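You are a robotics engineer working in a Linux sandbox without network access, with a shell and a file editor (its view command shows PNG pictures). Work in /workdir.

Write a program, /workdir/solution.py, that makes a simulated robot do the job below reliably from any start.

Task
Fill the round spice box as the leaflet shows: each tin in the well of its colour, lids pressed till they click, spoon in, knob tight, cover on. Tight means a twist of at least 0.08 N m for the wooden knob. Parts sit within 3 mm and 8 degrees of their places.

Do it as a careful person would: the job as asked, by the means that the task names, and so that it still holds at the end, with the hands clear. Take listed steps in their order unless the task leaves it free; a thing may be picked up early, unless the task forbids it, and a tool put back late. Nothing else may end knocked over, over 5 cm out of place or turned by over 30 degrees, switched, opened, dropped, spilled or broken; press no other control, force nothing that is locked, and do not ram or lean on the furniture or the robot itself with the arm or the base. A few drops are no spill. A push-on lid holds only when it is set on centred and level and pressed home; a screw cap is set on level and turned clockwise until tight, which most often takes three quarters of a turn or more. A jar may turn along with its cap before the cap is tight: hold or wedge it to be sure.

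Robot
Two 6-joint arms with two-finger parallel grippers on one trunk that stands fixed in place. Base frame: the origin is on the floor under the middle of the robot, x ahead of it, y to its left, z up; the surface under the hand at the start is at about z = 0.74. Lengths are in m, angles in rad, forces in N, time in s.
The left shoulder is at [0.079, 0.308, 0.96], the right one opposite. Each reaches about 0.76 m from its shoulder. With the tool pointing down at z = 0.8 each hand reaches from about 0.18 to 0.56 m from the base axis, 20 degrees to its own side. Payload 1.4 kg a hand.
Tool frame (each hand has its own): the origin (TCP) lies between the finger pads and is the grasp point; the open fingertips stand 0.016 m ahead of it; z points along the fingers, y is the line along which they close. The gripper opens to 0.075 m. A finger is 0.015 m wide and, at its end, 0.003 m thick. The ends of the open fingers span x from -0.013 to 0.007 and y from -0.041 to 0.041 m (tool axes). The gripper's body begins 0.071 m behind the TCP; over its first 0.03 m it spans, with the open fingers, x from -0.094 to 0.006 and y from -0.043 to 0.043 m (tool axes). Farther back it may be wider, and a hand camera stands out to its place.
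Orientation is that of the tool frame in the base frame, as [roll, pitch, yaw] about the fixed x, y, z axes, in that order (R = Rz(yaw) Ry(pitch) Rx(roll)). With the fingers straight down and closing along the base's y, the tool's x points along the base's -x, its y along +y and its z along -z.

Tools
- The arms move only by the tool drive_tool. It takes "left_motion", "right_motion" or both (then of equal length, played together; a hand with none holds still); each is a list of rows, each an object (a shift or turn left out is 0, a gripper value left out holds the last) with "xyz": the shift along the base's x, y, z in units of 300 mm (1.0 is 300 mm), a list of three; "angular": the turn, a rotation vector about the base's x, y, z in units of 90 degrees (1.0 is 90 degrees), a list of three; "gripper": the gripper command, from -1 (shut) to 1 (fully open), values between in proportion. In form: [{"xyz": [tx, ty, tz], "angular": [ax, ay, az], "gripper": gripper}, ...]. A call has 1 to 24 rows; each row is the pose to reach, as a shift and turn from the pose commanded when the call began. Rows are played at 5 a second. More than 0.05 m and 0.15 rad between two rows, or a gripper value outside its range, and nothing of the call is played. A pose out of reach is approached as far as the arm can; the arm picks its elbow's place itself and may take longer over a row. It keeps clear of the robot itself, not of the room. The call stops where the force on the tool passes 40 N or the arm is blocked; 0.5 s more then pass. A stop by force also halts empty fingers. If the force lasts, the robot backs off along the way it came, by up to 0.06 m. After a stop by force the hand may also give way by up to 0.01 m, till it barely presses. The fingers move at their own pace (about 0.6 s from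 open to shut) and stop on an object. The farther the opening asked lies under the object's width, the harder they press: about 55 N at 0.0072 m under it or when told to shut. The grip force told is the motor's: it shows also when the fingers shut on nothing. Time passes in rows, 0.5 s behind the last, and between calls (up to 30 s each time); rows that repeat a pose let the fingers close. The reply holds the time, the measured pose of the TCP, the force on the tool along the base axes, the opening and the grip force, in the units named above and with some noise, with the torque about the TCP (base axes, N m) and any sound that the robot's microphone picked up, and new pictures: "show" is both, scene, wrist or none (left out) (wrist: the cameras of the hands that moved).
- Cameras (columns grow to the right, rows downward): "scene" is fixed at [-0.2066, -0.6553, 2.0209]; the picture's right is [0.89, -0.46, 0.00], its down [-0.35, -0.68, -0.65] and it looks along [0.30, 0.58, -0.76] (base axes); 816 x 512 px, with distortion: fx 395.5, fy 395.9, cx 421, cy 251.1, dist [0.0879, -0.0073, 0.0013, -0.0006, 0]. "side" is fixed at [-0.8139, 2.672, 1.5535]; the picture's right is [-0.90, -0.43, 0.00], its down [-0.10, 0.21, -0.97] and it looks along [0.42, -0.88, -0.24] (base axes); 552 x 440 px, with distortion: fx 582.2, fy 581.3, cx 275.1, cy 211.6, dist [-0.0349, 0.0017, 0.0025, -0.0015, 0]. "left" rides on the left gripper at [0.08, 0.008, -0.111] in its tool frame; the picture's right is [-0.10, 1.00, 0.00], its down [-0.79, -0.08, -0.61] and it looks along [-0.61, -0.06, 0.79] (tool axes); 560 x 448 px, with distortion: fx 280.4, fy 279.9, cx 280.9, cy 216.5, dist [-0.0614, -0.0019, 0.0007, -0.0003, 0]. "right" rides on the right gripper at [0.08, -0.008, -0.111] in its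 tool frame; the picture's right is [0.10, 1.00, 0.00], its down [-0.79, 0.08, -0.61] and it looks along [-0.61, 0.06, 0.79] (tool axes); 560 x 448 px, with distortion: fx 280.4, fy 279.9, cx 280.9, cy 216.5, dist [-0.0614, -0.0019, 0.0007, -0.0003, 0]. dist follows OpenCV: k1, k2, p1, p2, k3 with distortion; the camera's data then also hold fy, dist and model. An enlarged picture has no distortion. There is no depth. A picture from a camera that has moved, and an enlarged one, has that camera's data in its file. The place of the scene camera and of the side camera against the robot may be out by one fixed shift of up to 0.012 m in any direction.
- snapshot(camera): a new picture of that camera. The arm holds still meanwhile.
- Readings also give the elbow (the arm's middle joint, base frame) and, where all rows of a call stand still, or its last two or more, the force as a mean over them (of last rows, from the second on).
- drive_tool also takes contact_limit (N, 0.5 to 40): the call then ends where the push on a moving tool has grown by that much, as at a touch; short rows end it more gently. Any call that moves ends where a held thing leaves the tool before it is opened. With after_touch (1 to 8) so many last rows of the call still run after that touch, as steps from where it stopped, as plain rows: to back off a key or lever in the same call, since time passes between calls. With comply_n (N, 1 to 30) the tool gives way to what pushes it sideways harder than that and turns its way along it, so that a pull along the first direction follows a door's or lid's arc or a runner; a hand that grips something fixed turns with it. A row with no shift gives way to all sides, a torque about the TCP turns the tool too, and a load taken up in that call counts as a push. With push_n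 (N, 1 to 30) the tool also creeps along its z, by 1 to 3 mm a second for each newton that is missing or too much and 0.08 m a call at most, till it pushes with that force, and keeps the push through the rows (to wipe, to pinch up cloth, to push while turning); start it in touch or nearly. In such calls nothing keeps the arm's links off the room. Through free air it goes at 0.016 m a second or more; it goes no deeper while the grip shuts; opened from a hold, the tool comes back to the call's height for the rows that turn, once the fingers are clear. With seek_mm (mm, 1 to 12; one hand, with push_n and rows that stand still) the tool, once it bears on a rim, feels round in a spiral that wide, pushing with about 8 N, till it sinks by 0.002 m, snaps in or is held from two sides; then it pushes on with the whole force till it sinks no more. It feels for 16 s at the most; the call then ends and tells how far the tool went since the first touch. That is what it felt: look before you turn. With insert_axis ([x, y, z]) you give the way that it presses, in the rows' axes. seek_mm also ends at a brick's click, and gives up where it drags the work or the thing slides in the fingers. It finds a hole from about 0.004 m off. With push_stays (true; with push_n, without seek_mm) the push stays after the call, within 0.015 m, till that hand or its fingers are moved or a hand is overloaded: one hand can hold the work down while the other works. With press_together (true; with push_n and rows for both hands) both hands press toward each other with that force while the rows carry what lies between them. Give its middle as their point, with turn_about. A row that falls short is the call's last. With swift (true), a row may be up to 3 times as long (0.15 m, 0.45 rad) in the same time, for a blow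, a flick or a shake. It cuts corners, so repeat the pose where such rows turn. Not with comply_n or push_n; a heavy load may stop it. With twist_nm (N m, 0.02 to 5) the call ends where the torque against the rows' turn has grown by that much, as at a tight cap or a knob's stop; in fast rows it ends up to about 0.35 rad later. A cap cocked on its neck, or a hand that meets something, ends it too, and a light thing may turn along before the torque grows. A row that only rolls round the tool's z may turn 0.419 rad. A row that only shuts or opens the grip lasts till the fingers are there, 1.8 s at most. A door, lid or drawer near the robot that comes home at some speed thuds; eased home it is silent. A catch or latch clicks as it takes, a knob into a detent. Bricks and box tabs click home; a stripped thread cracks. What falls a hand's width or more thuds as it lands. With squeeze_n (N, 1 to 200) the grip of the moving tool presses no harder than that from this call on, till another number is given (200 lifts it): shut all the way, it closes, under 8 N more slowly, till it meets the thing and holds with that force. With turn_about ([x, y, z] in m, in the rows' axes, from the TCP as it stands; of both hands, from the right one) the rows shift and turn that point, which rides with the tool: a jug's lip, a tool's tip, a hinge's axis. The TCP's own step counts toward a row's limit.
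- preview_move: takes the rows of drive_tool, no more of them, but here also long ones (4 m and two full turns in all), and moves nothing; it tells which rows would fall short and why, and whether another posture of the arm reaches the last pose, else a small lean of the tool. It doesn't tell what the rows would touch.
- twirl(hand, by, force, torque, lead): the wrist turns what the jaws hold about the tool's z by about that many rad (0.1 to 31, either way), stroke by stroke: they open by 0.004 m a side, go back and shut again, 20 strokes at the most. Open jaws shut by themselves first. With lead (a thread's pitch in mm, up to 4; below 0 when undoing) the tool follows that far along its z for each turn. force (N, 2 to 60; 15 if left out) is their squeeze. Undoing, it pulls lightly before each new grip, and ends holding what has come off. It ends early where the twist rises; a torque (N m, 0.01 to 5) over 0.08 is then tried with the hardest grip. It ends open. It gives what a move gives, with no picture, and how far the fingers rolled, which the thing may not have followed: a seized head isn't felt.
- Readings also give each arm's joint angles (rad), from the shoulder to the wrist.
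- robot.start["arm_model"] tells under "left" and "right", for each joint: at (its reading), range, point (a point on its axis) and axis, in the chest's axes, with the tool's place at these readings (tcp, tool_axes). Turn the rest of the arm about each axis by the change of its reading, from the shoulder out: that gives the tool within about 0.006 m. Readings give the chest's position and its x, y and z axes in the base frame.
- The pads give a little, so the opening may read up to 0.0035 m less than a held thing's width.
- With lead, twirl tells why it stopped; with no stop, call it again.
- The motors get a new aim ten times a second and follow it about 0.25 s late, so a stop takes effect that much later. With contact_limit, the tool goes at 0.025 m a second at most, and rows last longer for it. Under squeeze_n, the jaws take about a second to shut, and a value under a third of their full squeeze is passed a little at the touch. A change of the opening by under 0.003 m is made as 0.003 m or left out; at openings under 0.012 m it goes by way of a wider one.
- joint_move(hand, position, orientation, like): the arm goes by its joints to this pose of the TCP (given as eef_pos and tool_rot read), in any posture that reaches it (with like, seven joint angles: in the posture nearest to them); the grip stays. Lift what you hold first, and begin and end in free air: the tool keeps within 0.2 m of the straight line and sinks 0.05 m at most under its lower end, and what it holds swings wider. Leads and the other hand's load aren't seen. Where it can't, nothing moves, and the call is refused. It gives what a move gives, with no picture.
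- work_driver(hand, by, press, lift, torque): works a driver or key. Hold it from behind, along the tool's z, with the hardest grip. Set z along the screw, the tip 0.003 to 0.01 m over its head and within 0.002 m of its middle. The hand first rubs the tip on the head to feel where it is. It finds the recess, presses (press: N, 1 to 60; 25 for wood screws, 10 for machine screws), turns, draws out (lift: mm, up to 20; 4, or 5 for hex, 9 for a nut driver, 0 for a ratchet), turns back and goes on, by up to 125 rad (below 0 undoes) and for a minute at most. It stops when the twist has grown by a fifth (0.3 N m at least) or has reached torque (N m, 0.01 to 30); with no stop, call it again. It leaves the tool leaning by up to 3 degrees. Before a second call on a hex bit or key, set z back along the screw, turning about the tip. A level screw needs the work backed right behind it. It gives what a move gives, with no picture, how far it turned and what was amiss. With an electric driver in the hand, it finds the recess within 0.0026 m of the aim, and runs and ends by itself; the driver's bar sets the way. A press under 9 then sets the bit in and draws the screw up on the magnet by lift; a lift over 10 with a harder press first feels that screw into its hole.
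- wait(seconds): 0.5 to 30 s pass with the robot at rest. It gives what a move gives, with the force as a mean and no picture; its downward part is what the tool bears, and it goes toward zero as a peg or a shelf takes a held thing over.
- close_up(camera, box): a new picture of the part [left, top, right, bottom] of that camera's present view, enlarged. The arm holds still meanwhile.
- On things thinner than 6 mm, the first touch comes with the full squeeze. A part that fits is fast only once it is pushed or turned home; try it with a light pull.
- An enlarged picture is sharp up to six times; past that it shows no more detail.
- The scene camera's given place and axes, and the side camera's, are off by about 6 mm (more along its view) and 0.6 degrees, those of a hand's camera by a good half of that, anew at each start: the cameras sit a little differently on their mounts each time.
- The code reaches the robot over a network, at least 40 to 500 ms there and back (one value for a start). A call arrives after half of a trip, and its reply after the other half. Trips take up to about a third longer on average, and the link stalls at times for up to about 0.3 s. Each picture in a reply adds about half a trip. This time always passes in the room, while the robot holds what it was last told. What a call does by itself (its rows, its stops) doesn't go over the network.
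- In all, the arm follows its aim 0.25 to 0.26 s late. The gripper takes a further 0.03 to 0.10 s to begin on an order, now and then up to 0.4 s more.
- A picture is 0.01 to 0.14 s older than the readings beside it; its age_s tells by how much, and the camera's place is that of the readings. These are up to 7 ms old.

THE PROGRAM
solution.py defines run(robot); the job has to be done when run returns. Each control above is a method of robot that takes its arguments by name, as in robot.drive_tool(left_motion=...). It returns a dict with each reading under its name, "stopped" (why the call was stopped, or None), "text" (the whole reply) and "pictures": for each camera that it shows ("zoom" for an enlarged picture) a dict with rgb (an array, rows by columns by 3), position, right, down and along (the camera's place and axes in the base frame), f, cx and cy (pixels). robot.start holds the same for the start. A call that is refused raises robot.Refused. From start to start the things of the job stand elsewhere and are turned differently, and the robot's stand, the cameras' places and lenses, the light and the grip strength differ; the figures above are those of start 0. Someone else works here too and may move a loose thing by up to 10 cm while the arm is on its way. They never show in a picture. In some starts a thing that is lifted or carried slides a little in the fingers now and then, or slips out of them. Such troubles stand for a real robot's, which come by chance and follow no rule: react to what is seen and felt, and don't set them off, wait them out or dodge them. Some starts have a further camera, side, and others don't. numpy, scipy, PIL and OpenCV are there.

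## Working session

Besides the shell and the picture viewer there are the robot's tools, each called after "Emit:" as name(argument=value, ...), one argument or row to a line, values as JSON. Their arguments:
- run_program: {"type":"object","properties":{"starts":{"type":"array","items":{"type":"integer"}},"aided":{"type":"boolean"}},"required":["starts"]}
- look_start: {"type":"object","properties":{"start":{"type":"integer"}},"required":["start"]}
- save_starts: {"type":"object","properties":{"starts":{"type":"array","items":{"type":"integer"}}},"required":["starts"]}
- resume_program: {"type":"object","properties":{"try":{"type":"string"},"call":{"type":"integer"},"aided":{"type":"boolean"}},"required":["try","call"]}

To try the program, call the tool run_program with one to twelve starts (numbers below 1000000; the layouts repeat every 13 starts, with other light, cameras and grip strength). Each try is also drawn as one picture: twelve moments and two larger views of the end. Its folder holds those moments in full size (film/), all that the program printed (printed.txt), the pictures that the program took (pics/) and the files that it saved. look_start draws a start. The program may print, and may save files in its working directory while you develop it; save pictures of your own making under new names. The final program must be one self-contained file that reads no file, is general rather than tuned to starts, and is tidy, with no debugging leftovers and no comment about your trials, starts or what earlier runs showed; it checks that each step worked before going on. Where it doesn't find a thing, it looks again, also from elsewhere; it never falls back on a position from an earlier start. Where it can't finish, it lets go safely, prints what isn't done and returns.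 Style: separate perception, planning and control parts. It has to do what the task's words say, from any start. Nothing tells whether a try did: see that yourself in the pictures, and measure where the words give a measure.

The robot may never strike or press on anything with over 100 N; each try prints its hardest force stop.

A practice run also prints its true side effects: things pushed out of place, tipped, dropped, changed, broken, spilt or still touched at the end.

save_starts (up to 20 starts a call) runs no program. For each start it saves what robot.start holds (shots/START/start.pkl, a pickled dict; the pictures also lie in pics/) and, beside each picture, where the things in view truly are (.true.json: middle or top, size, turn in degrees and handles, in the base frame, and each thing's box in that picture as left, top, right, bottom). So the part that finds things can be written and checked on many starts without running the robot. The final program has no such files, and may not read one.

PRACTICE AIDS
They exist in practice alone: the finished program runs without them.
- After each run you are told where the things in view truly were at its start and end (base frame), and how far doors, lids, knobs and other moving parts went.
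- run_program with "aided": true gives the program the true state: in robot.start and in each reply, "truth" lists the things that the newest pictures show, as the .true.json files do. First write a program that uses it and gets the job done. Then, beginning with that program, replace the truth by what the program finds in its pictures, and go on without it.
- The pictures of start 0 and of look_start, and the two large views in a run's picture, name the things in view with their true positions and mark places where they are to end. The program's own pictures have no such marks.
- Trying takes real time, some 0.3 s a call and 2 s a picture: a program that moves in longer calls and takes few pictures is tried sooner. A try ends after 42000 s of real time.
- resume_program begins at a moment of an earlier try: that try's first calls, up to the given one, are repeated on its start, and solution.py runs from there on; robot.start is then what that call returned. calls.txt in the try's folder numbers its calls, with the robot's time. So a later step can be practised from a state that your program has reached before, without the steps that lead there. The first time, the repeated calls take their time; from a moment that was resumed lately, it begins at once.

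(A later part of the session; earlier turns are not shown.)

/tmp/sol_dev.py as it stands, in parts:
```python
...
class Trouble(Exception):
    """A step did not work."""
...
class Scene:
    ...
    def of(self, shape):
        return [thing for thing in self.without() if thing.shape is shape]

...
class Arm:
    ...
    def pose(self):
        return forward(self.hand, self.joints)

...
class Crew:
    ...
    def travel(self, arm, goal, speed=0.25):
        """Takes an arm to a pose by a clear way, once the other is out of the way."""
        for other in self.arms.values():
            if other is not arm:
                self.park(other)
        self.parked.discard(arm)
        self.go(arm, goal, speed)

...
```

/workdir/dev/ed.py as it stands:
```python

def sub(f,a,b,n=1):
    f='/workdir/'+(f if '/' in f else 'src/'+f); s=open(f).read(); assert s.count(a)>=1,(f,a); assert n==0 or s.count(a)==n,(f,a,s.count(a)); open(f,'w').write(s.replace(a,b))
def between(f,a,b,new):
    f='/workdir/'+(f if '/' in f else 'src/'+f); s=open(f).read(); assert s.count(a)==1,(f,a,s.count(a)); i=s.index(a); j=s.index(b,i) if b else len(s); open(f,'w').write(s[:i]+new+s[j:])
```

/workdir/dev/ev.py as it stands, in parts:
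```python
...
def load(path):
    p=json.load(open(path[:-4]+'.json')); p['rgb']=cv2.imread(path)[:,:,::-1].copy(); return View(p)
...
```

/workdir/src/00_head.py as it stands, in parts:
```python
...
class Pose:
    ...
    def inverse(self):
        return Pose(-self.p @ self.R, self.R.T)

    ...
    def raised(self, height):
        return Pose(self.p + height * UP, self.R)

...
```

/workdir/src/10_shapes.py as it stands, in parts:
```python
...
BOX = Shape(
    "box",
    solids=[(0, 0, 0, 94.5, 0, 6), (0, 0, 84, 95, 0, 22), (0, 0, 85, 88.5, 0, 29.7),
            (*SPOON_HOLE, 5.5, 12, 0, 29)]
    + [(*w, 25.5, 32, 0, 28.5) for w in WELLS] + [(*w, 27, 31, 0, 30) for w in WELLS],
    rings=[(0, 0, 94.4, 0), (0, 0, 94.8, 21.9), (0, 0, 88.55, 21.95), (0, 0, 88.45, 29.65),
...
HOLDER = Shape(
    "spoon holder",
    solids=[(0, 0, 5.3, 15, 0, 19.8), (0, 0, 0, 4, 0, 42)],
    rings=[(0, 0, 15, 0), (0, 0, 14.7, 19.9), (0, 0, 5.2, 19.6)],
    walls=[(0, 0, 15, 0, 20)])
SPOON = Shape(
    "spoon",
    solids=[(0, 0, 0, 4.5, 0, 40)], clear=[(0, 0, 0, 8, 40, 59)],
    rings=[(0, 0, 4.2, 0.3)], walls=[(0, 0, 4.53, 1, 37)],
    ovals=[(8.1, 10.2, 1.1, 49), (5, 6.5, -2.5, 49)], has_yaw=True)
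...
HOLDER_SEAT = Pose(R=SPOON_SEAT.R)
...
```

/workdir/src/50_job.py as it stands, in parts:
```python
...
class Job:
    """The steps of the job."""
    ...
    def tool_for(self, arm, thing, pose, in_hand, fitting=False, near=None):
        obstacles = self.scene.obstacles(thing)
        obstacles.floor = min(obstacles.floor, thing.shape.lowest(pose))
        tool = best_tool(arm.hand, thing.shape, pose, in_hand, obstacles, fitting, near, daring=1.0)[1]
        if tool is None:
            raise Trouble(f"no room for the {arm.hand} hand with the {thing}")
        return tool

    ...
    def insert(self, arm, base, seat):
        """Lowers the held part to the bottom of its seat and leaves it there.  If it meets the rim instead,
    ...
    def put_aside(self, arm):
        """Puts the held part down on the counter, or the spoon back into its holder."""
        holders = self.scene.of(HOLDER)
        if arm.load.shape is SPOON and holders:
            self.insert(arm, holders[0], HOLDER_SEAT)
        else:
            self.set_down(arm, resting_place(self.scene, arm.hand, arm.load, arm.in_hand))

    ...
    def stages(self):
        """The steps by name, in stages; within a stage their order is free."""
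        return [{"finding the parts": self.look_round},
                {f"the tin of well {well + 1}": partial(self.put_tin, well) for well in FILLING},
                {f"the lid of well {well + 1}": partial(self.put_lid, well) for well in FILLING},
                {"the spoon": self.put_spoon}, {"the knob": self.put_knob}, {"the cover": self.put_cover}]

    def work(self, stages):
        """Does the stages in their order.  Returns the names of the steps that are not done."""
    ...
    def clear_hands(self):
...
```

```bash
cd /workdir && python dev/log.py 035_start177 276 312 plan,gripped,held,base,dipped,pressed,trouble,seated; python dev/log.py 035_start184 0 9999 trouble
```

```text
281 gripped left w 13.8 pinch at [-4.4  0.  16.1] q [-70.  59.  70.  11.  -4.  27.]
284 held lid m 0.74 n 273 d [-0.5  0.7 -0.5] lean [0.6 0.6]
284 base box m 0.52 n 1336 d [ 0.5 -1.8  0.4] lean [-0.5 -0. ]
286 held lid m 0.71 n 298 d [0.  0.  0.1] lean [-0.4 -0.3]
286 base box m 0.58 n 1275 d [-0.4 -0.5 -2.5] lean [-0.3 -0.3]
288 held lid m 0.72 n 288 d [-0.  0. -0.] lean [-0.6 -0.1]
288 base box m 0.59 n 1297 d [1.7 1.7 0.6] lean [-0.4 -0.3]
289 dipped [0.3 1.2 3.9]
290 pressed 12  [-1.2, 0.1, 10.8]
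291 pressed 18  [-4.8, 2.4, 15.1]
292 pressed 24  [0.5, -2.2, 21.0]
293 pressed 30  [-2.4, 0.5, 26.7]
294 pressed 35  [-2.0, -1.1, 30.8]
295 pressed 35  [-5.7, 2.3, 32.7]
295 trouble the lid did not click
300 held lid m 0.69 n 267 d [ 0.  -0.   0.1] lean [0.  0.1]
300 base box m 0.66 n 1318 d [1.6 0.9 0.7] lean [-0.2 -0.4]
302 held lid m 0.69 n 271 d [-0.  0.  0.] lean [-0.9 -0.9]
302 base box m 0.67 n 1297 d [-0.8 -0.2 -1.4] lean [-0.4 -0.3]
304 held lid m 0.70 n 273 d [-0.1  0.1  0. ] lean [-0. -1.]
304 base box m 0.67 n 1320 d [-0.5 -0.8  0.5] lean [-0.3 -0.3]
305 dipped [-0.6  0.8  1. ]
306 pressed 12  [2.8, -2.0, 10.1]
307 pressed 18 snap [3.1, -1.3, 16.7]
311 base box m 0.67 n 1481 d [ 0.3 -1.2  1.1] lean [-0.5 -0.4]
311 seated lid m 0.59 n 275 d [-0.1 -0.1  0. ] lean [-0.5 -0.7]
311 plan lid [699.5 307.3 738.2] left 40 [573.6 270.8 743. ]
480 trouble the cover is not where it was
```

```bash
cd /workdir && python dev/log.py 035_start184 466 500 plan,gripped,held,base,dipped,pressed,trouble,seated,inspect; cat > dev/x_spoon.py <<'E'
def experiment(robot):
    job=Job(robot); job.patience=60; st=job.stages(); scene=job.scene
    line_up=Job.line_up; n=Counter()
    def failing(self,arm,base,seat):
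        if arm.load.shape is SPOON and base.shape is BOX and n[0]<2:
            n[0]+=1
            tool = self.tool_for(arm, arm.load, base.pose @ seat, arm.in_hand, fitting=True)
            self.crew.travel(arm, tool.raised(0.05), 0.2)
            raise Trouble('TEST')
        return line_up(self,arm,base,seat)
    Job.line_up=failing
    print(job.work([st[0],st[3]])); job.clear_hands()
E
python dev/build.py dev/x_spoon.py; cat dev/build.py
```

```text
469 plan knob [ 423.1 -428.2  751.2] right 22 None
471 inspect knob m 0.91 n 151 d [ 2.9 -2.1 -3.8] lean [-0.2 -0.2]
477 gripped right w 28.8 pinch at [-3.5  1.5 16.4] q [-19.  31. 117.  12.   1.   1.]
480 held knob m 0.92 n 135 d [ 0.8  0.3 -0.3] lean [-0.3 -0.1]
480 base cover m 0.25 n 364 d [-10.4  -8.4  -4.8] lean [-2.1  1.6]
480 trouble the cover is not where it was
485 base cover m 0.77 n 248 d [-65.4   6.9   1.2] lean [-0.8 -0.4]
487 held knob m 0.87 n 138 d [-0.2  0.  -0. ] lean [-0.8  0. ]
487 base cover m 0.92 n 343 d [-1.5  0.1 -1.6] lean [-0.3 -0.2]
489 held knob m 0.85 n 145 d [ 0.1  0.  -0.1] lean [-0.5 -0.3]
489 base cover m 0.84 n 313 d [0.5 0.3 0.2] lean [-0.3 -0.3]
490 dipped [-0.3  0.   5.8]
499 gripped right w 28.8 pinch at [ 0.1  0.7 21.9] q [  -6.   50.   65.   71.  -19. -108.]
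2336 lines
import sys,glob
def source(dev=True):
    out=''
    for f in sorted(glob.glob('/workdir/src/*.py')): out+=open(f).read().rstrip('\n')+'\n\n'
    if not dev: out=''.join(l for l in out.splitlines(True) if not l.rstrip().endswith('#D'))
    return out.rstrip('\n')+'\n'
if __name__=='__main__':
    if sys.argv[1:]==['final']: s=source(False)
    else: s=source()+''.join('\n'+open(f).read() for f in sys.argv[1:])+open('/workdir/dev/hook.py').read()
    compile(s,'solution.py','exec'); open('/workdir/solution.py','w').write(s); print(len(s.splitlines()),'lines')
```

Emit:
run_program(
  starts=[176,3,5,10],
)

```text
start 176: the program ran to its end; ended at 250 s after 144 calls; force stops 0; side effects: none; picture: runs/036_start176/film.png
truly, at the start (base frame, m): round spice box middle [0.519, 0.055, 0.755], turned -81.0 degrees; turmeric tin middle [0.508, 0.417, 0.765], turned -90.0 degrees; chili tin middle [0.486, 0.51, 0.761], turned 102.0 degrees; salt tin middle [0.435, 0.429, 0.765], turned -132.0 degrees; mint tin middle [0.337, 0.118, 0.761], turned -152.0 degrees; cumin tin middle [0.594, 0.319, 0.765], turned -161.0 degrees; mustard tin middle [0.508, 0.335, 0.765], turned -90.0 degrees; coriander tin middle [0.731, 0.327, 0.761], turned 152.0 degrees; spice spoon middle [0.479, -0.368, 0.777], turned -89.0 degrees; glazed box cover middle [0.517, -0.232, 0.779], turned -89.0 degrees; clear lid middle [0.371, 0.529, 0.751], turned -24.0 degrees; clear lid middle [0.43, 0.253, 0.755], turned -90.0 degrees; clear lid middle [0.352, 0.417, 0.755], turned -90.0 degrees; clear lid middle [0.506, 0.232, 0.755], turned -81.0 degrees; clear lid middle [0.358, 0.289, 0.755], turned -176.0 degrees; clear lid middle [0.288, -0.023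, 0.751], turned -37.0 degrees
truly, at the end (base frame, m): round spice box middle [0.519, 0.055, 0.755], turned -81.0 degrees; turmeric tin middle [0.508, 0.417, 0.765], turned -90.0 degrees; chili tin middle [0.486, 0.51, 0.761], turned 102.0 degrees; salt tin middle [0.435, 0.429, 0.765], turned -132.0 degrees; mint tin middle [0.337, 0.118, 0.761], turned -152.0 degrees; cumin tin middle [0.594, 0.319, 0.765], turned -161.0 degrees; mustard tin middle [0.508, 0.335, 0.765], turned -90.0 degrees; coriander tin middle [0.731, 0.327, 0.761], turned 152.0 degrees; spice spoon middle [0.445, 0.043, 0.775], turned -81.0 degrees; glazed box cover middle [0.517, -0.232, 0.779], turned -89.0 degrees; clear lid middle [0.371, 0.529, 0.751], turned -24.0 degrees; clear lid middle [0.43, 0.253, 0.755], turned -90.0 degrees; clear lid middle [0.352, 0.417, 0.755], turned -90.0 degrees; clear lid middle [0.506, 0.232, 0.755], turned -81.0 degrees; clear lid middle [0.358, 0.289, 0.755], turned -176.0 degrees; clear lid middle [0.299, -0.454, 0.751], turned -19.0 degrees
Trouble: TEST.
Trouble: TEST.
[]
calls 144 real s 297 cpu 59

start 3: the program ran to its end; ended at 217 s after 124 calls; force stops 0; side effects: none; picture: runs/036_start3/film.png
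truly, at the start (base frame, m): round spice box middle [0.448, -0.088, 0.755], turned -97.0 degrees; turmeric tin middle [0.458, 0.267, 0.765], turned -90.0 degrees; chili tin middle [0.649, 0.243, 0.761], turned 134.0 degrees; salt tin middle [0.522, 0.27, 0.765], turned -177.0 degrees; mint tin middle [0.382, 0.377, 0.761], turned 137.0 degrees; cumin tin middle [0.536, 0.185, 0.765], turned -90.0 degrees; mustard tin middle [0.458, 0.185, 0.765], turned -90.0 degrees; coriander tin middle [0.554, 0.109, 0.765], turned 9.0 degrees; spice spoon middle [0.443, -0.528, 0.777], turned -89.0 degrees; glazed box cover middle [0.481, -0.393, 0.779], turned -89.0 degrees; clear lid middle [0.382, 0.226, 0.755], turned -86.0 degrees; clear lid middle [0.229, 0.284, 0.751], turned -87.0 degrees; clear lid middle [0.511, 0.408, 0.751], turned -138.0 degrees; clear lid middle [0.258, -0.086, 0.751], turned -25.0 degrees; clear lid middle [0.257, 0.015, 0.751], turned -176.0 degrees; clear lid middle [0.259, -0.323, 0.759], turned -33.0 degrees
truly, at the end (base frame, m): round spice box middle [0.448, -0.088, 0.755], turned -97.0 degrees; turmeric tin middle [0.458, 0.267, 0.765], turned -90.0 degrees; chili tin middle [0.649, 0.243, 0.761], turned 134.0 degrees; salt tin middle [0.522, 0.27, 0.765], turned -177.0 degrees; mint tin middle [0.382, 0.377, 0.761], turned 137.0 degrees; cumin tin middle [0.536, 0.185, 0.765], turned -90.0 degrees; mustard tin middle [0.458, 0.185, 0.765], turned -90.0 degrees; coriander tin middle [0.554, 0.109, 0.765], turned 9.0 degrees; spice spoon middle [0.373, -0.08, 0.775], turned -97.0 degrees; glazed box cover middle [0.481, -0.393, 0.779], turned -89.0 degrees; clear lid middle [0.382, 0.226, 0.755], turned -86.0 degrees; clear lid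 middle [0.511, 0.408, 0.751], turned -138.0 degrees; clear lid middle [0.258, -0.086, 0.751], turned -25.0 degrees; clear lid middle [0.257, 0.015, 0.751], turned -176.0 degrees; clear lid middle [0.259, -0.323, 0.759], turned -33.0 degrees; wooden knob middle [0.34, -0.612, 0.755], turned 122.0 degrees
Trouble: TEST.
Trouble: TEST.
Trouble while recovering: no room for the right hand with the spoon.
[]
calls 124 real s 259 cpu 70

start 5: the program ran to its end; ended at 271 s after 149 calls; force stops 0; side effects: none; picture: runs/036_start5/film.png
truly, at the start (base frame, m): round spice box middle [0.465, 0.037, 0.755], turned -113.0 degrees; turmeric tin middle [0.455, 0.4, 0.765], turned -88.0 degrees; chili tin middle [0.377, 0.396, 0.765], turned -88.0 degrees; salt tin middle [0.498, 0.509, 0.761], turned 126.0 degrees; mint tin middle [0.386, 0.225, 0.765], turned -2.0 degrees; cumin tin middle [0.537, 0.321, 0.765], turned -88.0 degrees; mustard tin middle [0.459, 0.318, 0.765], turned -88.0 degrees; coriander tin middle [0.235, 0.182, 0.761], turned -67.0 degrees; spice spoon middle [0.429, -0.36, 0.777], turned -86.0 degrees; glazed box cover middle [0.46, -0.223, 0.779], turned -86.0 degrees; clear lid middle [0.588, 0.474, 0.753], turned 11.0 degrees; clear lid middle [0.412, 0.565, 0.751], turned -142.0 degrees; clear lid middle [0.3, 0.529, 0.751], turned 143.0 degrees; clear lid middle [0.303, 0.311, 0.755], turned -88.0 degrees; clear lid middle [0.473, 0.237, 0.755], turned -34.0 degrees; clear lid middle [0.261, 0.053, 0.751], turned -148.0 degrees
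truly, at the end (base frame, m): round spice box middle [0.465, 0.037, 0.755], turned -113.0 degrees; turmeric tin middle [0.455, 0.4, 0.765], turned -88.0 degrees; chili tin middle [0.377, 0.396, 0.765], turned -88.0 degrees; salt tin middle [0.498, 0.509, 0.761], turned 126.0 degrees; mint tin middle [0.386, 0.225, 0.765], turned -2.0 degrees; cumin tin middle [0.537, 0.321, 0.765], turned -88.0 degrees; mustard tin middle [0.459, 0.318, 0.765], turned -88.0 degrees; coriander tin middle [0.235, 0.182, 0.761], turned -67.0 degrees; spice spoon middle [0.395, 0.065, 0.775], turned -113.0 degrees; glazed box cover middle [0.46, -0.223, 0.779], turned -86.0 degrees; clear lid middle [0.588, 0.474, 0.753], turned 11.0 degrees; clear lid middle [0.412, 0.565, 0.751], turned -142.0 degrees; clear lid middle [0.3, 0.529, 0.751], turned 143.0 degrees; clear lid middle [0.303, 0.311, 0.755], turned -88.0 degrees; clear lid middle [0.473, 0.237, 0.755], turned -34.0 degrees; clear lid middle [0.261, 0.053, 0.751], turned -148.0 degrees
Trouble: TEST.
Trouble: TEST.
[]
calls 149 real s 318 cpu 69

start 10: the program ran to its end; ended at 220 s after 129 calls; force stops 0; side effects: none; picture: runs/036_start10/film.png
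truly, at the start (base frame, m): round spice box middle [0.419, -0.042, 0.755], turned -84.0 degrees; turmeric tin middle [0.408, 0.317, 0.765], turned -90.0 degrees; chili tin middle [0.583, 0.482, 0.761], turned 131.0 degrees; salt tin middle [0.683, 0.271, 0.761], turned -70.0 degrees; mint tin middle [0.222, -0.125, 0.761], turned 143.0 degrees; cumin tin middle [0.325, 0.305, 0.765], turned 123.0 degrees; mustard tin middle [0.408, 0.235, 0.765], turned -90.0 degrees; coriander tin middle [0.479, 0.162, 0.765], turned -18.0 degrees; spice spoon middle [0.372, -0.497, 0.777], turned -92.0 degrees; glazed box cover middle [0.418, -0.364, 0.779], turned -92.0 degrees; clear lid middle [0.455, 0.459, 0.751], turned -72.0 degrees; clear lid middle [0.317, 0.47, 0.751], turned 28.0 degrees; clear lid middle [0.336, 0.165, 0.755], turned 120.0 degrees; clear lid middle [0.208, -0.002, 0.751], turned -77.0 degrees; clear lid middle [0.253, 0.188, 0.755], turned -76.0 degrees; clear lid middle [0.191, -0.218, 0.751], turned 74.0 degrees
truly, at the end (base frame, m): round spice box middle [0.419, -0.042, 0.755], turned -84.0 degrees; turmeric tin middle [0.408, 0.317, 0.765], turned -90.0 degrees; chili tin middle [0.583, 0.482, 0.761], turned 131.0 degrees; salt tin middle [0.683, 0.271, 0.761], turned -70.0 degrees; mint tin middle [0.222, -0.125, 0.761], turned 143.0 degrees; cumin tin middle [0.325, 0.305, 0.765], turned 123.0 degrees; mustard tin middle [0.408, 0.235, 0.765], turned -90.0 degrees; coriander tin middle [0.479, 0.162, 0.765], turned -18.0 degrees; spice spoon middle [0.344, -0.05, 0.775], turned -83.0 degrees; glazed box cover middle [0.418, -0.364, 0.779], turned -92.0 degrees; clear lid middle [0.455, 0.459, 0.751], turned -72.0 degrees; clear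 lid middle [0.317, 0.47, 0.751], turned 28.0 degrees; clear lid middle [0.336, 0.165, 0.755], turned 120.0 degrees; clear lid middle [0.208, -0.002, 0.751], turned -77.0 degrees; clear lid middle [0.253, 0.188, 0.755], turned -76.0 degrees; clear lid middle [0.191, -0.218, 0.751], turned 74.0 degrees
Trouble: TEST.
Trouble: TEST.
Trouble while recovering: no room for the right hand with the spoon.
[]
calls 129 real s 263 cpu 69
```

```bash
cd /workdir && cat > /tmp/e.py <<'E'
import sys; sys.path.insert(0,'/workdir/dev')
from ed import *
sub('50_job.py','''        holders = self.scene.of(HOLDER)
        if arm.load.shape is SPOON and holders:
            self.insert(arm, holders[0], HOLDER_SEAT)
''','''        if arm.load.shape is SPOON and self.scene.of(HOLDER):
            holder, = self.scene.of(HOLDER)
            tool = self.tool_for(arm, arm.load, holder.pose @ HOLDER_SEAT, arm.in_hand)
            self.insert(arm, holder, holder.pose.inverse() @ tool @ arm.in_hand)
''')
E
python /tmp/e.py; python dev/build.py dev/x_spoon.py; cat dev/hook.py
```

```text
2337 lines

import pickle as _pickle, traceback as _traceback, time as _time
NOTES=[]; CALLS=[0]
def _plain(x):
    if isinstance(x,View): return dict(view=x.call,pose=(x.pose.p,x.pose.R),tool=None if x.tool is None else (x.tool.p,x.tool.R),width=x.width)
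    if isinstance(x,Pose): return dict(p=x.p,R=x.R)
    if isinstance(x,Fit): return dict(p=x.pose.p,R=x.pose.R,match=x.match,count=x.count)
    if isinstance(x,Thing): return dict(shape=x.shape.name,p=x.pose.p,R=x.pose.R,name=x.name,colour=x.colour,seated=x.seat is not None)
    if isinstance(x,Shape): return x.name
    if isinstance(x,np.ndarray): return x.copy()
    if isinstance(x,(list,tuple)): return [_plain(y) for y in x]
    if isinstance(x,dict): return {_plain(k):_plain(y) for k,y in x.items()}
    if x is None or isinstance(x,(str,int,float,np.generic)): return x
    return str(x)
def note(tag,*a): NOTES.append((CALLS[0],tag,*_plain(a)))
_init=View.__init__
def _vinit(self,picture,*a,**k): _init(self,picture,*a,**k); self.call=picture.get('call')
View.__init__=_vinit
class _Rec:
    def __init__(s,robot):
        s._r=robot; s.start=robot.start; s.Refused=robot.Refused
        for k,p in s.start.get('pictures',{}).items(): p['call']=(0,k)
    def __getattr__(s,name):
        f=getattr(s._r,name)
        def call(**k):
            r=f(**k); CALLS[0]+=1
            for c,p in r.get('pictures',{}).items(): p['call']=(CALLS[0],c)
            NOTES.append((CALLS[0],'call',name,k,{a:b for a,b in r.items() if a!='pictures'})); return r
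        return call
_run=globals().get('experiment') or run
def run(robot):
    t=_time.time(); np.set_printoptions(precision=2,suppress=True,linewidth=200)
    try: _run(_Rec(robot))
    except Exception: print(_traceback.format_exc()[-1500:])
    finally:
        _pickle.dump(NOTES,open('notes.pkl','wb')); print('calls',CALLS[0],'real s %.0f cpu %.0f'%(_time.time()-t,_time.process_time()))
class _P(_pickle.Pickler):
    def persistent_id(s,o):
        if isinstance(o,type) and o.__name__=='Refused': return ('refused',)
        if isinstance(o,Shape): return ('g',[k for k,v in globals().items() if v is o][0])
        if isinstance(o,_Rec): return ('robot',)
        if isinstance(o,type) and globals().get(o.__name__) is o and o.__module__==View.__module__: return ('g',o.__name__)
def checkpoint(job,tag=''):
    for v in job.scene.views:
        v.blurred={}
        for k in ('tone','slopes','warmth','gripper_mask'): v.__dict__.pop(k,None)
    with open(f'ck_{CALLS[0]}.pkl','wb') as f: _P(f).dump(job) if len(job.scene.loose(TIN))==7 else None
    note('checkpoint',tag)
def restore(robot,run,call):
    class U(_pickle.Unpickler):
        def persistent_load(s,i): return robot if i[0]=='robot' else robot.Refused if i[0]=='refused' else globals()[i[1]]
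    job=U(open(f'/workdir/runs/{run}/ck_{call}.pkl','rb')).load(); return job
```

Emit:
run_program(
  starts=[3,10],
)

```text
start 3: the program ran to its end; ended at 248 s after 143 calls; force stops 0; side effects: none; picture: runs/037_start3/film.png
truly, at the start (base frame, m): round spice box middle [0.448, -0.088, 0.755], turned -97.0 degrees; turmeric tin middle [0.458, 0.267, 0.765], turned -90.0 degrees; chili tin middle [0.649, 0.243, 0.761], turned 134.0 degrees; salt tin middle [0.522, 0.27, 0.765], turned -177.0 degrees; mint tin middle [0.382, 0.377, 0.761], turned 137.0 degrees; cumin tin middle [0.536, 0.185, 0.765], turned -90.0 degrees; mustard tin middle [0.458, 0.185, 0.765], turned -90.0 degrees; coriander tin middle [0.554, 0.109, 0.765], turned 9.0 degrees; spice spoon middle [0.443, -0.528, 0.777], turned -89.0 degrees; glazed box cover middle [0.481, -0.393, 0.779], turned -89.0 degrees; clear lid middle [0.382, 0.226, 0.755], turned -86.0 degrees; clear lid middle [0.229, 0.284, 0.751], turned -87.0 degrees; clear lid middle [0.511, 0.408, 0.751], turned -138.0 degrees; clear lid middle [0.258, -0.086, 0.751], turned -25.0 degrees; clear lid middle [0.257, 0.015, 0.751], turned -176.0 degrees; clear lid middle [0.259, -0.323, 0.759], turned -33.0 degrees
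truly, at the end (base frame, m): round spice box middle [0.448, -0.089, 0.755], turned -97.0 degrees; turmeric tin middle [0.458, 0.267, 0.765], turned -90.0 degrees; chili tin middle [0.649, 0.243, 0.761], turned 134.0 degrees; salt tin middle [0.522, 0.27, 0.765], turned -177.0 degrees; mint tin middle [0.382, 0.377, 0.761], turned 137.0 degrees; cumin tin middle [0.536, 0.185, 0.765], turned -90.0 degrees; mustard tin middle [0.458, 0.185, 0.765], turned -90.0 degrees; coriander tin middle [0.554, 0.109, 0.765], turned 9.0 degrees; spice spoon middle [0.373, -0.08, 0.775], turned -98.0 degrees; glazed box cover middle [0.481, -0.393, 0.779], turned -89.0 degrees; clear lid middle [0.382, 0.226, 0.755], turned -86.0 degrees; clear lid middle [0.511, 0.408, 0.751], turned -138.0 degrees; clear lid middle [0.258, -0.086, 0.751], turned -25.0 degrees; clear lid middle [0.257, 0.015, 0.751], turned -176.0 degrees; clear lid middle [0.259, -0.323, 0.759], turned -33.0 degrees; wooden knob middle [0.34, -0.612, 0.755], turned 122.0 degrees
Trouble: TEST.
Trouble: TEST.
[]
calls 143 real s 280 cpu 70

start 10: the program ran to its end; ended at 246 s after 144 calls; force stops 0; side effects: none; picture: runs/037_start10/film.png
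truly, at the start (base frame, m): round spice box middle [0.419, -0.042, 0.755], turned -84.0 degrees; turmeric tin middle [0.408, 0.317, 0.765], turned -90.0 degrees; chili tin middle [0.583, 0.482, 0.761], turned 131.0 degrees; salt tin middle [0.683, 0.271, 0.761], turned -70.0 degrees; mint tin middle [0.222, -0.125, 0.761], turned 143.0 degrees; cumin tin middle [0.325, 0.305, 0.765], turned 123.0 degrees; mustard tin middle [0.408, 0.235, 0.765], turned -90.0 degrees; coriander tin middle [0.479, 0.162, 0.765], turned -18.0 degrees; spice spoon middle [0.372, -0.497, 0.777], turned -92.0 degrees; glazed box cover middle [0.418, -0.364, 0.779], turned -92.0 degrees; clear lid middle [0.455, 0.459, 0.751], turned -72.0 degrees; clear lid middle [0.317, 0.47, 0.751], turned 28.0 degrees; clear lid middle [0.336, 0.165, 0.755], turned 120.0 degrees; clear lid middle [0.208, -0.002, 0.751], turned -77.0 degrees; clear lid middle [0.253, 0.188, 0.755], turned -76.0 degrees; clear lid middle [0.191, -0.218, 0.751], turned 74.0 degrees
truly, at the end (base frame, m): round spice box middle [0.419, -0.042, 0.755], turned -84.0 degrees; turmeric tin middle [0.408, 0.317, 0.765], turned -90.0 degrees; chili tin middle [0.583, 0.482, 0.761], turned 131.0 degrees; salt tin middle [0.683, 0.271, 0.761], turned -70.0 degrees; mint tin middle [0.222, -0.125, 0.761], turned 143.0 degrees; cumin tin middle [0.325, 0.305, 0.765], turned 123.0 degrees; mustard tin middle [0.408, 0.235, 0.765], turned -90.0 degrees; coriander tin middle [0.479, 0.162, 0.765], turned -18.0 degrees; spice spoon middle [0.344, -0.051, 0.775], turned -84.0 degrees; glazed box cover middle [0.418, -0.364, 0.779], turned -92.0 degrees; clear lid middle [0.455, 0.459, 0.751], turned -72.0 degrees; clear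 lid middle [0.317, 0.47, 0.751], turned 28.0 degrees; clear lid middle [0.336, 0.165, 0.755], turned 120.0 degrees; clear lid middle [0.208, -0.002, 0.751], turned -77.0 degrees; clear lid middle [0.253, 0.188, 0.755], turned -76.0 degrees; clear lid middle [0.191, -0.218, 0.751], turned 74.0 degrees
Trouble: TEST.
Trouble: TEST.
[]
calls 144 real s 277 cpu 68
```

```bash
cd /workdir && python dev/build.py; df -h /workdir | tail -1; du -sh runs
```

```text
2324 lines
/dev/vda        252G  7.8G   74G  10% /
6.3G	runs
```

Emit:
run_program(
  starts=[187,188,189,190,191,192,193,194],
)

```text
start 187: the program ran to its end; ended at 1026 s after 544 calls; force stops 0; side effects: none; picture: runs/038_start187/film.png
truly, at the start (base frame, m): round spice box middle [0.465, 0.037, 0.755], turned -113.0 degrees; turmeric tin middle [0.455, 0.4, 0.765], turned -88.0 degrees; chili tin middle [0.377, 0.396, 0.765], turned -88.0 degrees; salt tin middle [0.498, 0.509, 0.761], turned 126.0 degrees; mint tin middle [0.386, 0.225, 0.765], turned -2.0 degrees; cumin tin middle [0.537, 0.321, 0.765], turned -88.0 degrees; mustard tin middle [0.459, 0.318, 0.765], turned -88.0 degrees; coriander tin middle [0.235, 0.182, 0.761], turned -67.0 degrees; spice spoon middle [0.429, -0.36, 0.777], turned -86.0 degrees; glazed box cover middle [0.46, -0.223, 0.779], turned -86.0 degrees; clear lid middle [0.588, 0.474, 0.753], turned 11.0 degrees; clear lid middle [0.412, 0.565, 0.751], turned -142.0 degrees; clear lid middle [0.3, 0.529, 0.751], turned 143.0 degrees; clear lid middle [0.303, 0.311, 0.755], turned -88.0 degrees; clear lid middle [0.473, 0.237, 0.755], turned -34.0 degrees; clear lid middle [0.261, 0.053, 0.751], turned -148.0 degrees
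truly, at the end (base frame, m): round spice box middle [0.465, 0.037, 0.755], turned -113.0 degrees; turmeric tin middle [0.465, 0.037, 0.767], turned -142.0 degrees; chili tin middle [0.442, -0.016, 0.767], turned -71.0 degrees; salt tin middle [0.501, -0.009, 0.767], turned 36.0 degrees; mint tin middle [0.522, 0.045, 0.767], turned -24.0 degrees; cumin tin middle [0.487, 0.09, 0.767], turned -171.0 degrees; mustard tin middle [0.43, 0.083, 0.767], turned -110.0 degrees; coriander tin middle [0.407, 0.03, 0.767], turned -88.0 degrees; spice spoon middle [0.396, 0.066, 0.775], turned -114.0 degrees; glazed box cover middle [0.466, 0.038, 0.793], turned -177.0 degrees; clear lid middle [0.487, 0.09, 0.794], turned -32.0 degrees; clear lid middle [0.43, 0.083, 0.794], turned 142.0 degrees; clear lid middle [0.442, -0.016, 0.794], turned 52.0 degrees; clear lid middle [0.501, -0.009, 0.794], turned -51.0 degrees; clear lid middle [0.522, 0.045, 0.794], turned -59.0 degrees; clear lid middle [0.465, 0.037, 0.794], turned -110.0 degrees
The spice box is filled and covered.
calls 544 real s 1385 cpu 133

start 188: the program ran to its end; ended at 1093 s after 544 calls; force stops 0; side effects: none; picture: runs/038_start188/film.png
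truly, at the start (base frame, m): round spice box middle [0.449, -0.032, 0.755], turned -87.0 degrees; turmeric tin middle [0.458, 0.317, 0.765], turned -90.0 degrees; chili tin middle [0.224, 0.165, 0.761], turned -82.0 degrees; salt tin middle [0.555, 0.271, 0.765], turned -140.0 degrees; mint tin middle [0.252, -0.099, 0.761], turned -31.0 degrees; cumin tin middle [0.558, 0.475, 0.761], turned -137.0 degrees; mustard tin middle [0.458, 0.235, 0.765], turned -90.0 degrees; coriander tin middle [0.536, 0.153, 0.765], turned -90.0 degrees; spice spoon middle [0.424, -0.494, 0.777], turned -87.0 degrees; glazed box cover middle [0.456, -0.357, 0.779], turned -87.0 degrees; clear lid middle [0.38, 0.235, 0.755], turned -90.0 degrees; clear lid middle [0.345, 0.156, 0.755], turned -169.0 degrees; clear lid middle [0.411, 0.388, 0.753], turned 110.0 degrees; clear lid middle [0.302, 0.235, 0.755], turned -90.0 degrees; clear lid middle [0.294, 0.048, 0.751], turned 45.0 degrees; clear lid middle [0.289, -0.412, 0.759], turned 0.0 degrees
truly, at the end (base frame, m): round spice box middle [0.449, -0.032, 0.755], turned -87.0 degrees; turmeric tin middle [0.449, -0.032, 0.767], turned -130.0 degrees; chili tin middle [0.452, -0.09, 0.767], turned -62.0 degrees; salt tin middle [0.5, -0.059, 0.767], turned 172.0 degrees; mint tin middle [0.497, -0.001, 0.767], turned -70.0 degrees; cumin tin middle [0.446, 0.026, 0.767], turned 162.0 degrees; mustard tin middle [0.398, -0.005, 0.767], turned -77.0 degrees; coriander tin middle [0.4, -0.063, 0.767], turned 40.0 degrees; spice spoon middle [0.374, -0.035, 0.775], turned -88.0 degrees; glazed box cover middle [0.448, -0.032, 0.793], turned -152.0 degrees; clear lid middle [0.446, 0.026, 0.794], turned -120.0 degrees; clear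 lid middle [0.5, -0.059, 0.794], turned 163.0 degrees; clear lid middle [0.4, -0.063, 0.794], turned 39.0 degrees; clear lid middle [0.452, -0.09, 0.794], turned -80.0 degrees; clear lid middle [0.449, -0.032, 0.794], turned 22.0 degrees; clear lid middle [0.398, -0.005, 0.794], turned 73.0 degrees
Trouble: the right arm stopped: out of reach.
The spice box is filled and covered.
calls 543 real s 1423 cpu 121

start 189: the program ran to its end; ended at 1055 s after 556 calls; force stops 0; side effects: none; picture: runs/038_start189/film.png
truly, at the start (base frame, m): round spice box middle [0.519, 0.055, 0.755], turned -81.0 degrees; turmeric tin middle [0.508, 0.417, 0.765], turned -90.0 degrees; chili tin middle [0.486, 0.51, 0.761], turned 102.0 degrees; salt tin middle [0.435, 0.429, 0.765], turned -132.0 degrees; mint tin middle [0.337, 0.118, 0.761], turned -152.0 degrees; cumin tin middle [0.594, 0.319, 0.765], turned -161.0 degrees; mustard tin middle [0.508, 0.335, 0.765], turned -90.0 degrees; coriander tin middle [0.731, 0.327, 0.761], turned 152.0 degrees; spice spoon middle [0.479, -0.368, 0.777], turned -89.0 degrees; glazed box cover middle [0.517, -0.232, 0.779], turned -89.0 degrees; clear lid middle [0.371, 0.529, 0.751], turned -24.0 degrees; clear lid middle [0.43, 0.253, 0.755], turned -90.0 degrees; clear lid middle [0.352, 0.417, 0.755], turned -90.0 degrees; clear lid middle [0.506, 0.232, 0.755], turned -81.0 degrees; clear lid middle [0.358, 0.289, 0.755], turned -176.0 degrees; clear lid middle [0.288, -0.023, 0.751], turned -37.0 degrees
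truly, at the end (base frame, m): round spice box middle [0.519, 0.055, 0.755], turned -81.0 degrees; turmeric tin middle [0.518, 0.054, 0.767], turned -139.0 degrees; chili tin middle [0.527, -0.002, 0.767], turned -14.0 degrees; salt tin middle [0.573, 0.034, 0.767], turned 168.0 degrees; mint tin middle [0.564, 0.091, 0.767], turned -120.0 degrees; cumin tin middle [0.509, 0.112, 0.767], turned 161.0 degrees; mustard tin middle [0.464, 0.075, 0.767], turned -83.0 degrees; coriander tin middle [0.473, 0.018, 0.767], turned 3.0 degrees; spice spoon middle [0.445, 0.043, 0.775], turned -82.0 degrees; glazed box cover middle [0.519, 0.055, 0.793], turned -90.0 degrees; clear lid middle [0.464, 0.075, 0.794], turned -96.0 degrees; clear lid middle [0.564, 0.091, 0.794], turned -100.0 degrees; clear lid middle [0.527, -0.002, 0.794], turned -141.0 degrees; clear lid middle [0.518, 0.054, 0.794], turned -106.0 degrees; clear lid middle [0.509, 0.112, 0.794], turned 161.0 degrees; clear lid middle [0.573, 0.034, 0.794], turned -9.0 degrees
The spice box is filled and covered.
calls 556 real s 1404 cpu 126

start 190: the program ran to its end; ended at 1067 s after 564 calls; force stops 0; side effects: none; picture: runs/038_start190/film.png
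truly, at the start (base frame, m): round spice box middle [0.499, 0.009, 0.755], turned -88.0 degrees; turmeric tin middle [0.508, 0.417, 0.765], turned -90.0 degrees; chili tin middle [0.43, 0.417, 0.765], turned -90.0 degrees; salt tin middle [0.625, 0.526, 0.761], turned -13.0 degrees; mint tin middle [0.342, -0.044, 0.761], turned 168.0 degrees; cumin tin middle [0.585, 0.393, 0.765], turned -15.0 degrees; mustard tin middle [0.508, 0.335, 0.765], turned -90.0 degrees; coriander tin middle [0.548, 0.532, 0.761], turned -172.0 degrees; spice spoon middle [0.49, -0.374, 0.777], turned -91.0 degrees; glazed box cover middle [0.532, -0.239, 0.779], turned -91.0 degrees; clear lid middle [0.78, 0.316, 0.751], turned 0.0 degrees; clear lid middle [0.698, 0.299, 0.751], turned 46.0 degrees; clear lid middle [0.359, 0.488, 0.753], turned 155.0 degrees; clear lid middle [0.319, 0.078, 0.751], turned -36.0 degrees; clear lid middle [0.415, 0.26, 0.755], turned -62.0 degrees; clear lid middle [0.489, -0.505, 0.751], turned -118.0 degrees
truly, at the end (base frame, m): round spice box middle [0.499, 0.009, 0.755], turned -88.0 degrees; turmeric tin middle [0.499, 0.01, 0.767], turned -140.0 degrees; chili tin middle [0.501, -0.049, 0.767], turned 152.0 degrees; salt tin middle [0.55, -0.018, 0.767], turned -79.0 degrees; mint tin middle [0.548, 0.04, 0.767], turned -150.0 degrees; cumin tin middle [0.497, 0.067, 0.767], turned -84.0 degrees; mustard tin middle [0.448, 0.036, 0.767], turned -88.0 degrees; coriander tin middle [0.45, -0.021, 0.767], turned 130.0 degrees; spice spoon middle [0.424, 0.006, 0.775], turned -89.0 degrees; glazed box cover middle [0.499, 0.01, 0.793], turned 163.0 degrees; clear lid middle [0.501, -0.049, 0.794], turned -37.0 degrees; clear lid middle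 [0.497, 0.067, 0.794], turned 15.0 degrees; clear lid middle [0.448, 0.036, 0.794], turned 79.0 degrees; clear lid middle [0.499, 0.01, 0.794], turned -34.0 degrees; clear lid middle [0.548, 0.04, 0.794], turned -77.0 degrees; clear lid middle [0.45, -0.021, 0.794], turned -64.0 degrees
The spice box is filled and covered.
calls 564 real s 1425 cpu 132

start 191: the program ran to its end; ended at 1121 s after 558 calls; force stops 0; side effects: none; picture: runs/038_start191/film.png
truly, at the start (base frame, m): round spice box middle [0.482, 0.093, 0.755], turned -93.0 degrees; turmeric tin middle [0.508, 0.467, 0.765], turned -90.0 degrees; chili tin middle [0.654, 0.575, 0.761], turned -132.0 degrees; salt tin middle [0.58, 0.414, 0.765], turned -113.0 degrees; mint tin middle [0.421, 0.471, 0.765], turned -8.0 degrees; cumin tin middle [0.736, 0.34, 0.761], turned -4.0 degrees; mustard tin middle [0.508, 0.385, 0.765], turned -90.0 degrees; coriander tin middle [0.6, 0.284, 0.765], turned 27.0 degrees; spice spoon middle [0.489, -0.33, 0.777], turned -90.0 degrees; glazed box cover middle [0.483, -0.156, 0.779], turned 170.0 degrees; clear lid middle [0.393, 0.315, 0.755], turned -18.0 degrees; clear lid middle [0.509, 0.295, 0.755], turned 116.0 degrees; clear lid middle [0.504, 0.58, 0.751], turned 12.0 degrees; clear lid middle [0.352, 0.385, 0.755], turned -90.0 degrees; clear lid middle [0.33, 0.224, 0.751], turned -76.0 degrees; clear lid middle [0.305, -0.233, 0.759], turned 24.0 degrees
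truly, at the end (base frame, m): round spice box middle [0.482, 0.093, 0.755], turned -93.0 degrees; turmeric tin middle [0.482, 0.092, 0.767], turned -126.0 degrees; chili tin middle [0.479, 0.034, 0.767], turned 89.0 degrees; salt tin middle [0.53, 0.061, 0.767], turned -175.0 degrees; mint tin middle [0.534, 0.119, 0.767], turned -52.0 degrees; cumin tin middle [0.485, 0.151, 0.767], turned -41.0 degrees; mustard tin middle [0.433, 0.125, 0.767], turned -98.0 degrees; coriander tin middle [0.43, 0.067, 0.767], turned -3.0 degrees; glazed box cover middle [0.483, 0.093, 0.793], turned 66.0 degrees; clear lid middle [0.485, 0.151, 0.794], turned -39.0 degrees; clear lid middle [0.53, 0.061, 0.794], turned 95.0 degrees; clear lid middle [0.43, 0.067, 0.794], turned -46.0 degrees; clear lid middle [0.479, 0.034, 0.794], turned -139.0 degrees; clear lid middle [0.534, 0.119, 0.794], turned -86.0 degrees; clear lid middle [0.433, 0.125, 0.794], turned 73.0 degrees; clear lid middle [0.482, 0.092, 0.794], turned 100.0 degrees
Trouble: the fingers did not close on the cumin.
The spice box is filled and covered.
calls 558 real s 1494 cpu 123

start 192: the program ran to its end; ended at 1111 s after 547 calls; force stops 0; side effects: none; picture: runs/038_start192/film.png
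truly, at the start (base frame, m): round spice box middle [0.419, -0.042, 0.755], turned -84.0 degrees; turmeric tin middle [0.408, 0.317, 0.765], turned -90.0 degrees; chili tin middle [0.583, 0.482, 0.761], turned 131.0 degrees; salt tin middle [0.683, 0.271, 0.761], turned -70.0 degrees; mint tin middle [0.223, -0.125, 0.761], turned 143.0 degrees; cumin tin middle [0.325, 0.305, 0.765], turned 123.0 degrees; mustard tin middle [0.408, 0.235, 0.765], turned -90.0 degrees; coriander tin middle [0.479, 0.162, 0.765], turned -18.0 degrees; spice spoon middle [0.372, -0.497, 0.777], turned -92.0 degrees; glazed box cover middle [0.418, -0.364, 0.779], turned -92.0 degrees; clear lid middle [0.455, 0.459, 0.751], turned -72.0 degrees; clear lid middle [0.316, 0.47, 0.751], turned 28.0 degrees; clear lid middle [0.336, 0.165, 0.755], turned 120.0 degrees; clear lid middle [0.208, -0.002, 0.751], turned -77.0 degrees; clear lid middle [0.253, 0.188, 0.755], turned -76.0 degrees; clear lid middle [0.191, -0.218, 0.751], turned 74.0 degrees
truly, at the end (base frame, m): round spice box middle [0.419, -0.042, 0.755], turned -84.0 degrees; turmeric tin middle [0.418, -0.042, 0.767], turned -137.0 degrees; chili tin middle [0.425, -0.1, 0.767], turned 12.0 degrees; salt tin middle [0.471, -0.065, 0.767], turned -115.0 degrees; mint tin middle [0.465, -0.007, 0.767], turned -125.0 degrees; cumin tin middle [0.412, 0.016, 0.767], turned 69.0 degrees; mustard tin middle [0.365, -0.018, 0.767], turned -76.0 degrees; coriander tin middle [0.372, -0.076, 0.767], turned -142.0 degrees; spice spoon middle [0.344, -0.051, 0.775], turned -85.0 degrees; glazed box cover middle [0.418, -0.041, 0.793], turned -167.0 degrees; clear lid middle [0.425, -0.1, 0.794], turned -135.0 degrees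; clear lid middle [0.372, -0.076, 0.794], turned -57.0 degrees; clear lid middle [0.465, -0.007, 0.794], turned 119.0 degrees; clear lid middle [0.418, -0.042, 0.794], turned -149.0 degrees; clear lid middle [0.471, -0.065, 0.794], turned -119.0 degrees; clear lid middle [0.412, 0.016, 0.794], turned 32.0 degrees
Trouble: the chili is not where it was.
The spice box is filled and covered.
calls 547 real s 1435 cpu 129

start 193: the program ran to its end; ended at 1072 s after 584 calls; force stops 0; side effects: none; picture: runs/038_start193/film.png
truly, at the start (base frame, m): round spice box middle [0.457, -0.053, 0.755], turned -81.0 degrees; turmeric tin middle [0.458, 0.367, 0.765], turned -90.0 degrees; chili tin middle [0.378, 0.461, 0.761], turned -118.0 degrees; salt tin middle [0.497, 0.445, 0.761], turned 9.0 degrees; mint tin middle [0.701, 0.247, 0.761], turned -121.0 degrees; cumin tin middle [0.536, 0.285, 0.765], turned -90.0 degrees; mustard tin middle [0.458, 0.285, 0.765], turned -90.0 degrees; coriander tin middle [0.378, 0.364, 0.765], turned -161.0 degrees; spice spoon middle [0.414, -0.43, 0.777], turned -94.0 degrees; glazed box cover middle [0.463, -0.298, 0.779], turned -94.0 degrees; clear lid middle [0.383, 0.26, 0.755], turned 3.0 degrees; clear lid middle [0.452, 0.183, 0.755], turned -22.0 degrees; clear lid middle [0.232, 0.386, 0.753], turned -132.0 degrees; clear lid middle [0.342, 0.183, 0.755], turned -99.0 degrees; clear lid middle [0.295, 0.075, 0.751], turned -41.0 degrees; clear lid middle [0.349, -0.436, 0.759], turned 172.0 degrees
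truly, at the end (base frame, m): round spice box middle [0.457, -0.054, 0.755], turned -81.0 degrees; turmeric tin middle [0.457, -0.054, 0.767], turned -141.0 degrees; chili tin middle [0.466, -0.112, 0.767], turned 120.0 degrees; salt tin middle [0.511, -0.075, 0.767], turned -53.0 degrees; mint tin middle [0.502, -0.017, 0.767], turned -121.0 degrees; cumin tin middle [0.448, 0.003, 0.767], turned -142.0 degrees; mustard tin middle [0.403, -0.034, 0.767], turned -79.0 degrees; coriander tin middle [0.412, -0.09, 0.767], turned 159.0 degrees; spice spoon middle [0.383, -0.066, 0.775], turned -82.0 degrees; glazed box cover middle [0.457, -0.054, 0.793], turned -156.0 degrees; clear lid middle [0.448, 0.003, 0.794], turned -25.0 degrees; clear lid middle [0.502, -0.017, 0.794], turned -52.0 degrees; clear lid middle [0.412, -0.09, 0.794], turned -106.0 degrees; clear lid middle [0.511, -0.075, 0.794], turned -133.0 degrees; clear lid middle [0.457, -0.054, 0.794], turned -73.0 degrees; clear lid middle [0.403, -0.034, 0.794], turned -123.0 degrees
Trouble: the coriander is not where it was.
The spice box is filled and covered.
calls 584 real s 1450 cpu 161

start 194: the program ran to its end; ended at 1053 s after 536 calls; force stops 0; side effects: none; picture: runs/038_start194/film.png
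truly, at the start (base frame, m): round spice box middle [0.415, -0.099, 0.755], turned -84.0 degrees; turmeric tin middle [0.408, 0.317, 0.765], turned -90.0 degrees; chili tin middle [0.33, 0.317, 0.765], turned -90.0 degrees; salt tin middle [0.486, 0.24, 0.765], turned -74.0 degrees; mint tin middle [0.62, 0.424, 0.761], turned -161.0 degrees; cumin tin middle [0.425, 0.438, 0.761], turned 14.0 degrees; mustard tin middle [0.408, 0.235, 0.765], turned -90.0 degrees; coriander tin middle [0.368, 0.158, 0.765], turned 61.0 degrees; spice spoon middle [0.388, -0.461, 0.777], turned -90.0 degrees; glazed box cover middle [0.427, -0.326, 0.779], turned -90.0 degrees; clear lid middle [0.324, 0.478, 0.751], turned -134.0 degrees; clear lid middle [0.309, 0.047, 0.751], turned 0.0 degrees; clear lid middle [0.239, 0.223, 0.755], turned 80.0 degrees; clear lid middle [0.221, 0.031, 0.751], turned -61.0 degrees; clear lid middle [0.323, 0.234, 0.755], turned -171.0 degrees; clear lid middle [0.331, -0.504, 0.756], turned 112.0 degrees
truly, at the end (base frame, m): round spice box middle [0.415, -0.099, 0.755], turned -84.0 degrees; turmeric tin middle [0.415, -0.099, 0.767], turned -144.0 degrees; chili tin middle [0.421, -0.157, 0.767], turned 119.0 degrees; salt tin middle [0.468, -0.123, 0.767], turned -108.0 degrees; mint tin middle [0.461, -0.065, 0.767], turned 175.0 degrees; cumin tin middle [0.408, -0.042, 0.767], turned -60.0 degrees; mustard tin middle [0.361, -0.076, 0.767], turned -72.0 degrees; coriander tin middle [0.367, -0.133, 0.767], turned 77.0 degrees; spice spoon middle [0.34, -0.108, 0.775], turned -85.0 degrees; glazed box cover middle [0.414, -0.099, 0.793], turned 166.0 degrees; clear lid middle [0.367, -0.133, 0.794], turned 132.0 degrees; clear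 lid middle [0.415, -0.099, 0.794], turned -35.0 degrees; clear lid middle [0.408, -0.042, 0.794], turned 37.0 degrees; clear lid middle [0.461, -0.065, 0.794], turned -174.0 degrees; clear lid middle [0.468, -0.123, 0.794], turned 147.0 degrees; clear lid middle [0.421, -0.157, 0.794], turned 167.0 degrees
Trouble: the coriander is not where it was.
The spice box is filled and covered.
calls 536 real s 1364 cpu 116
```

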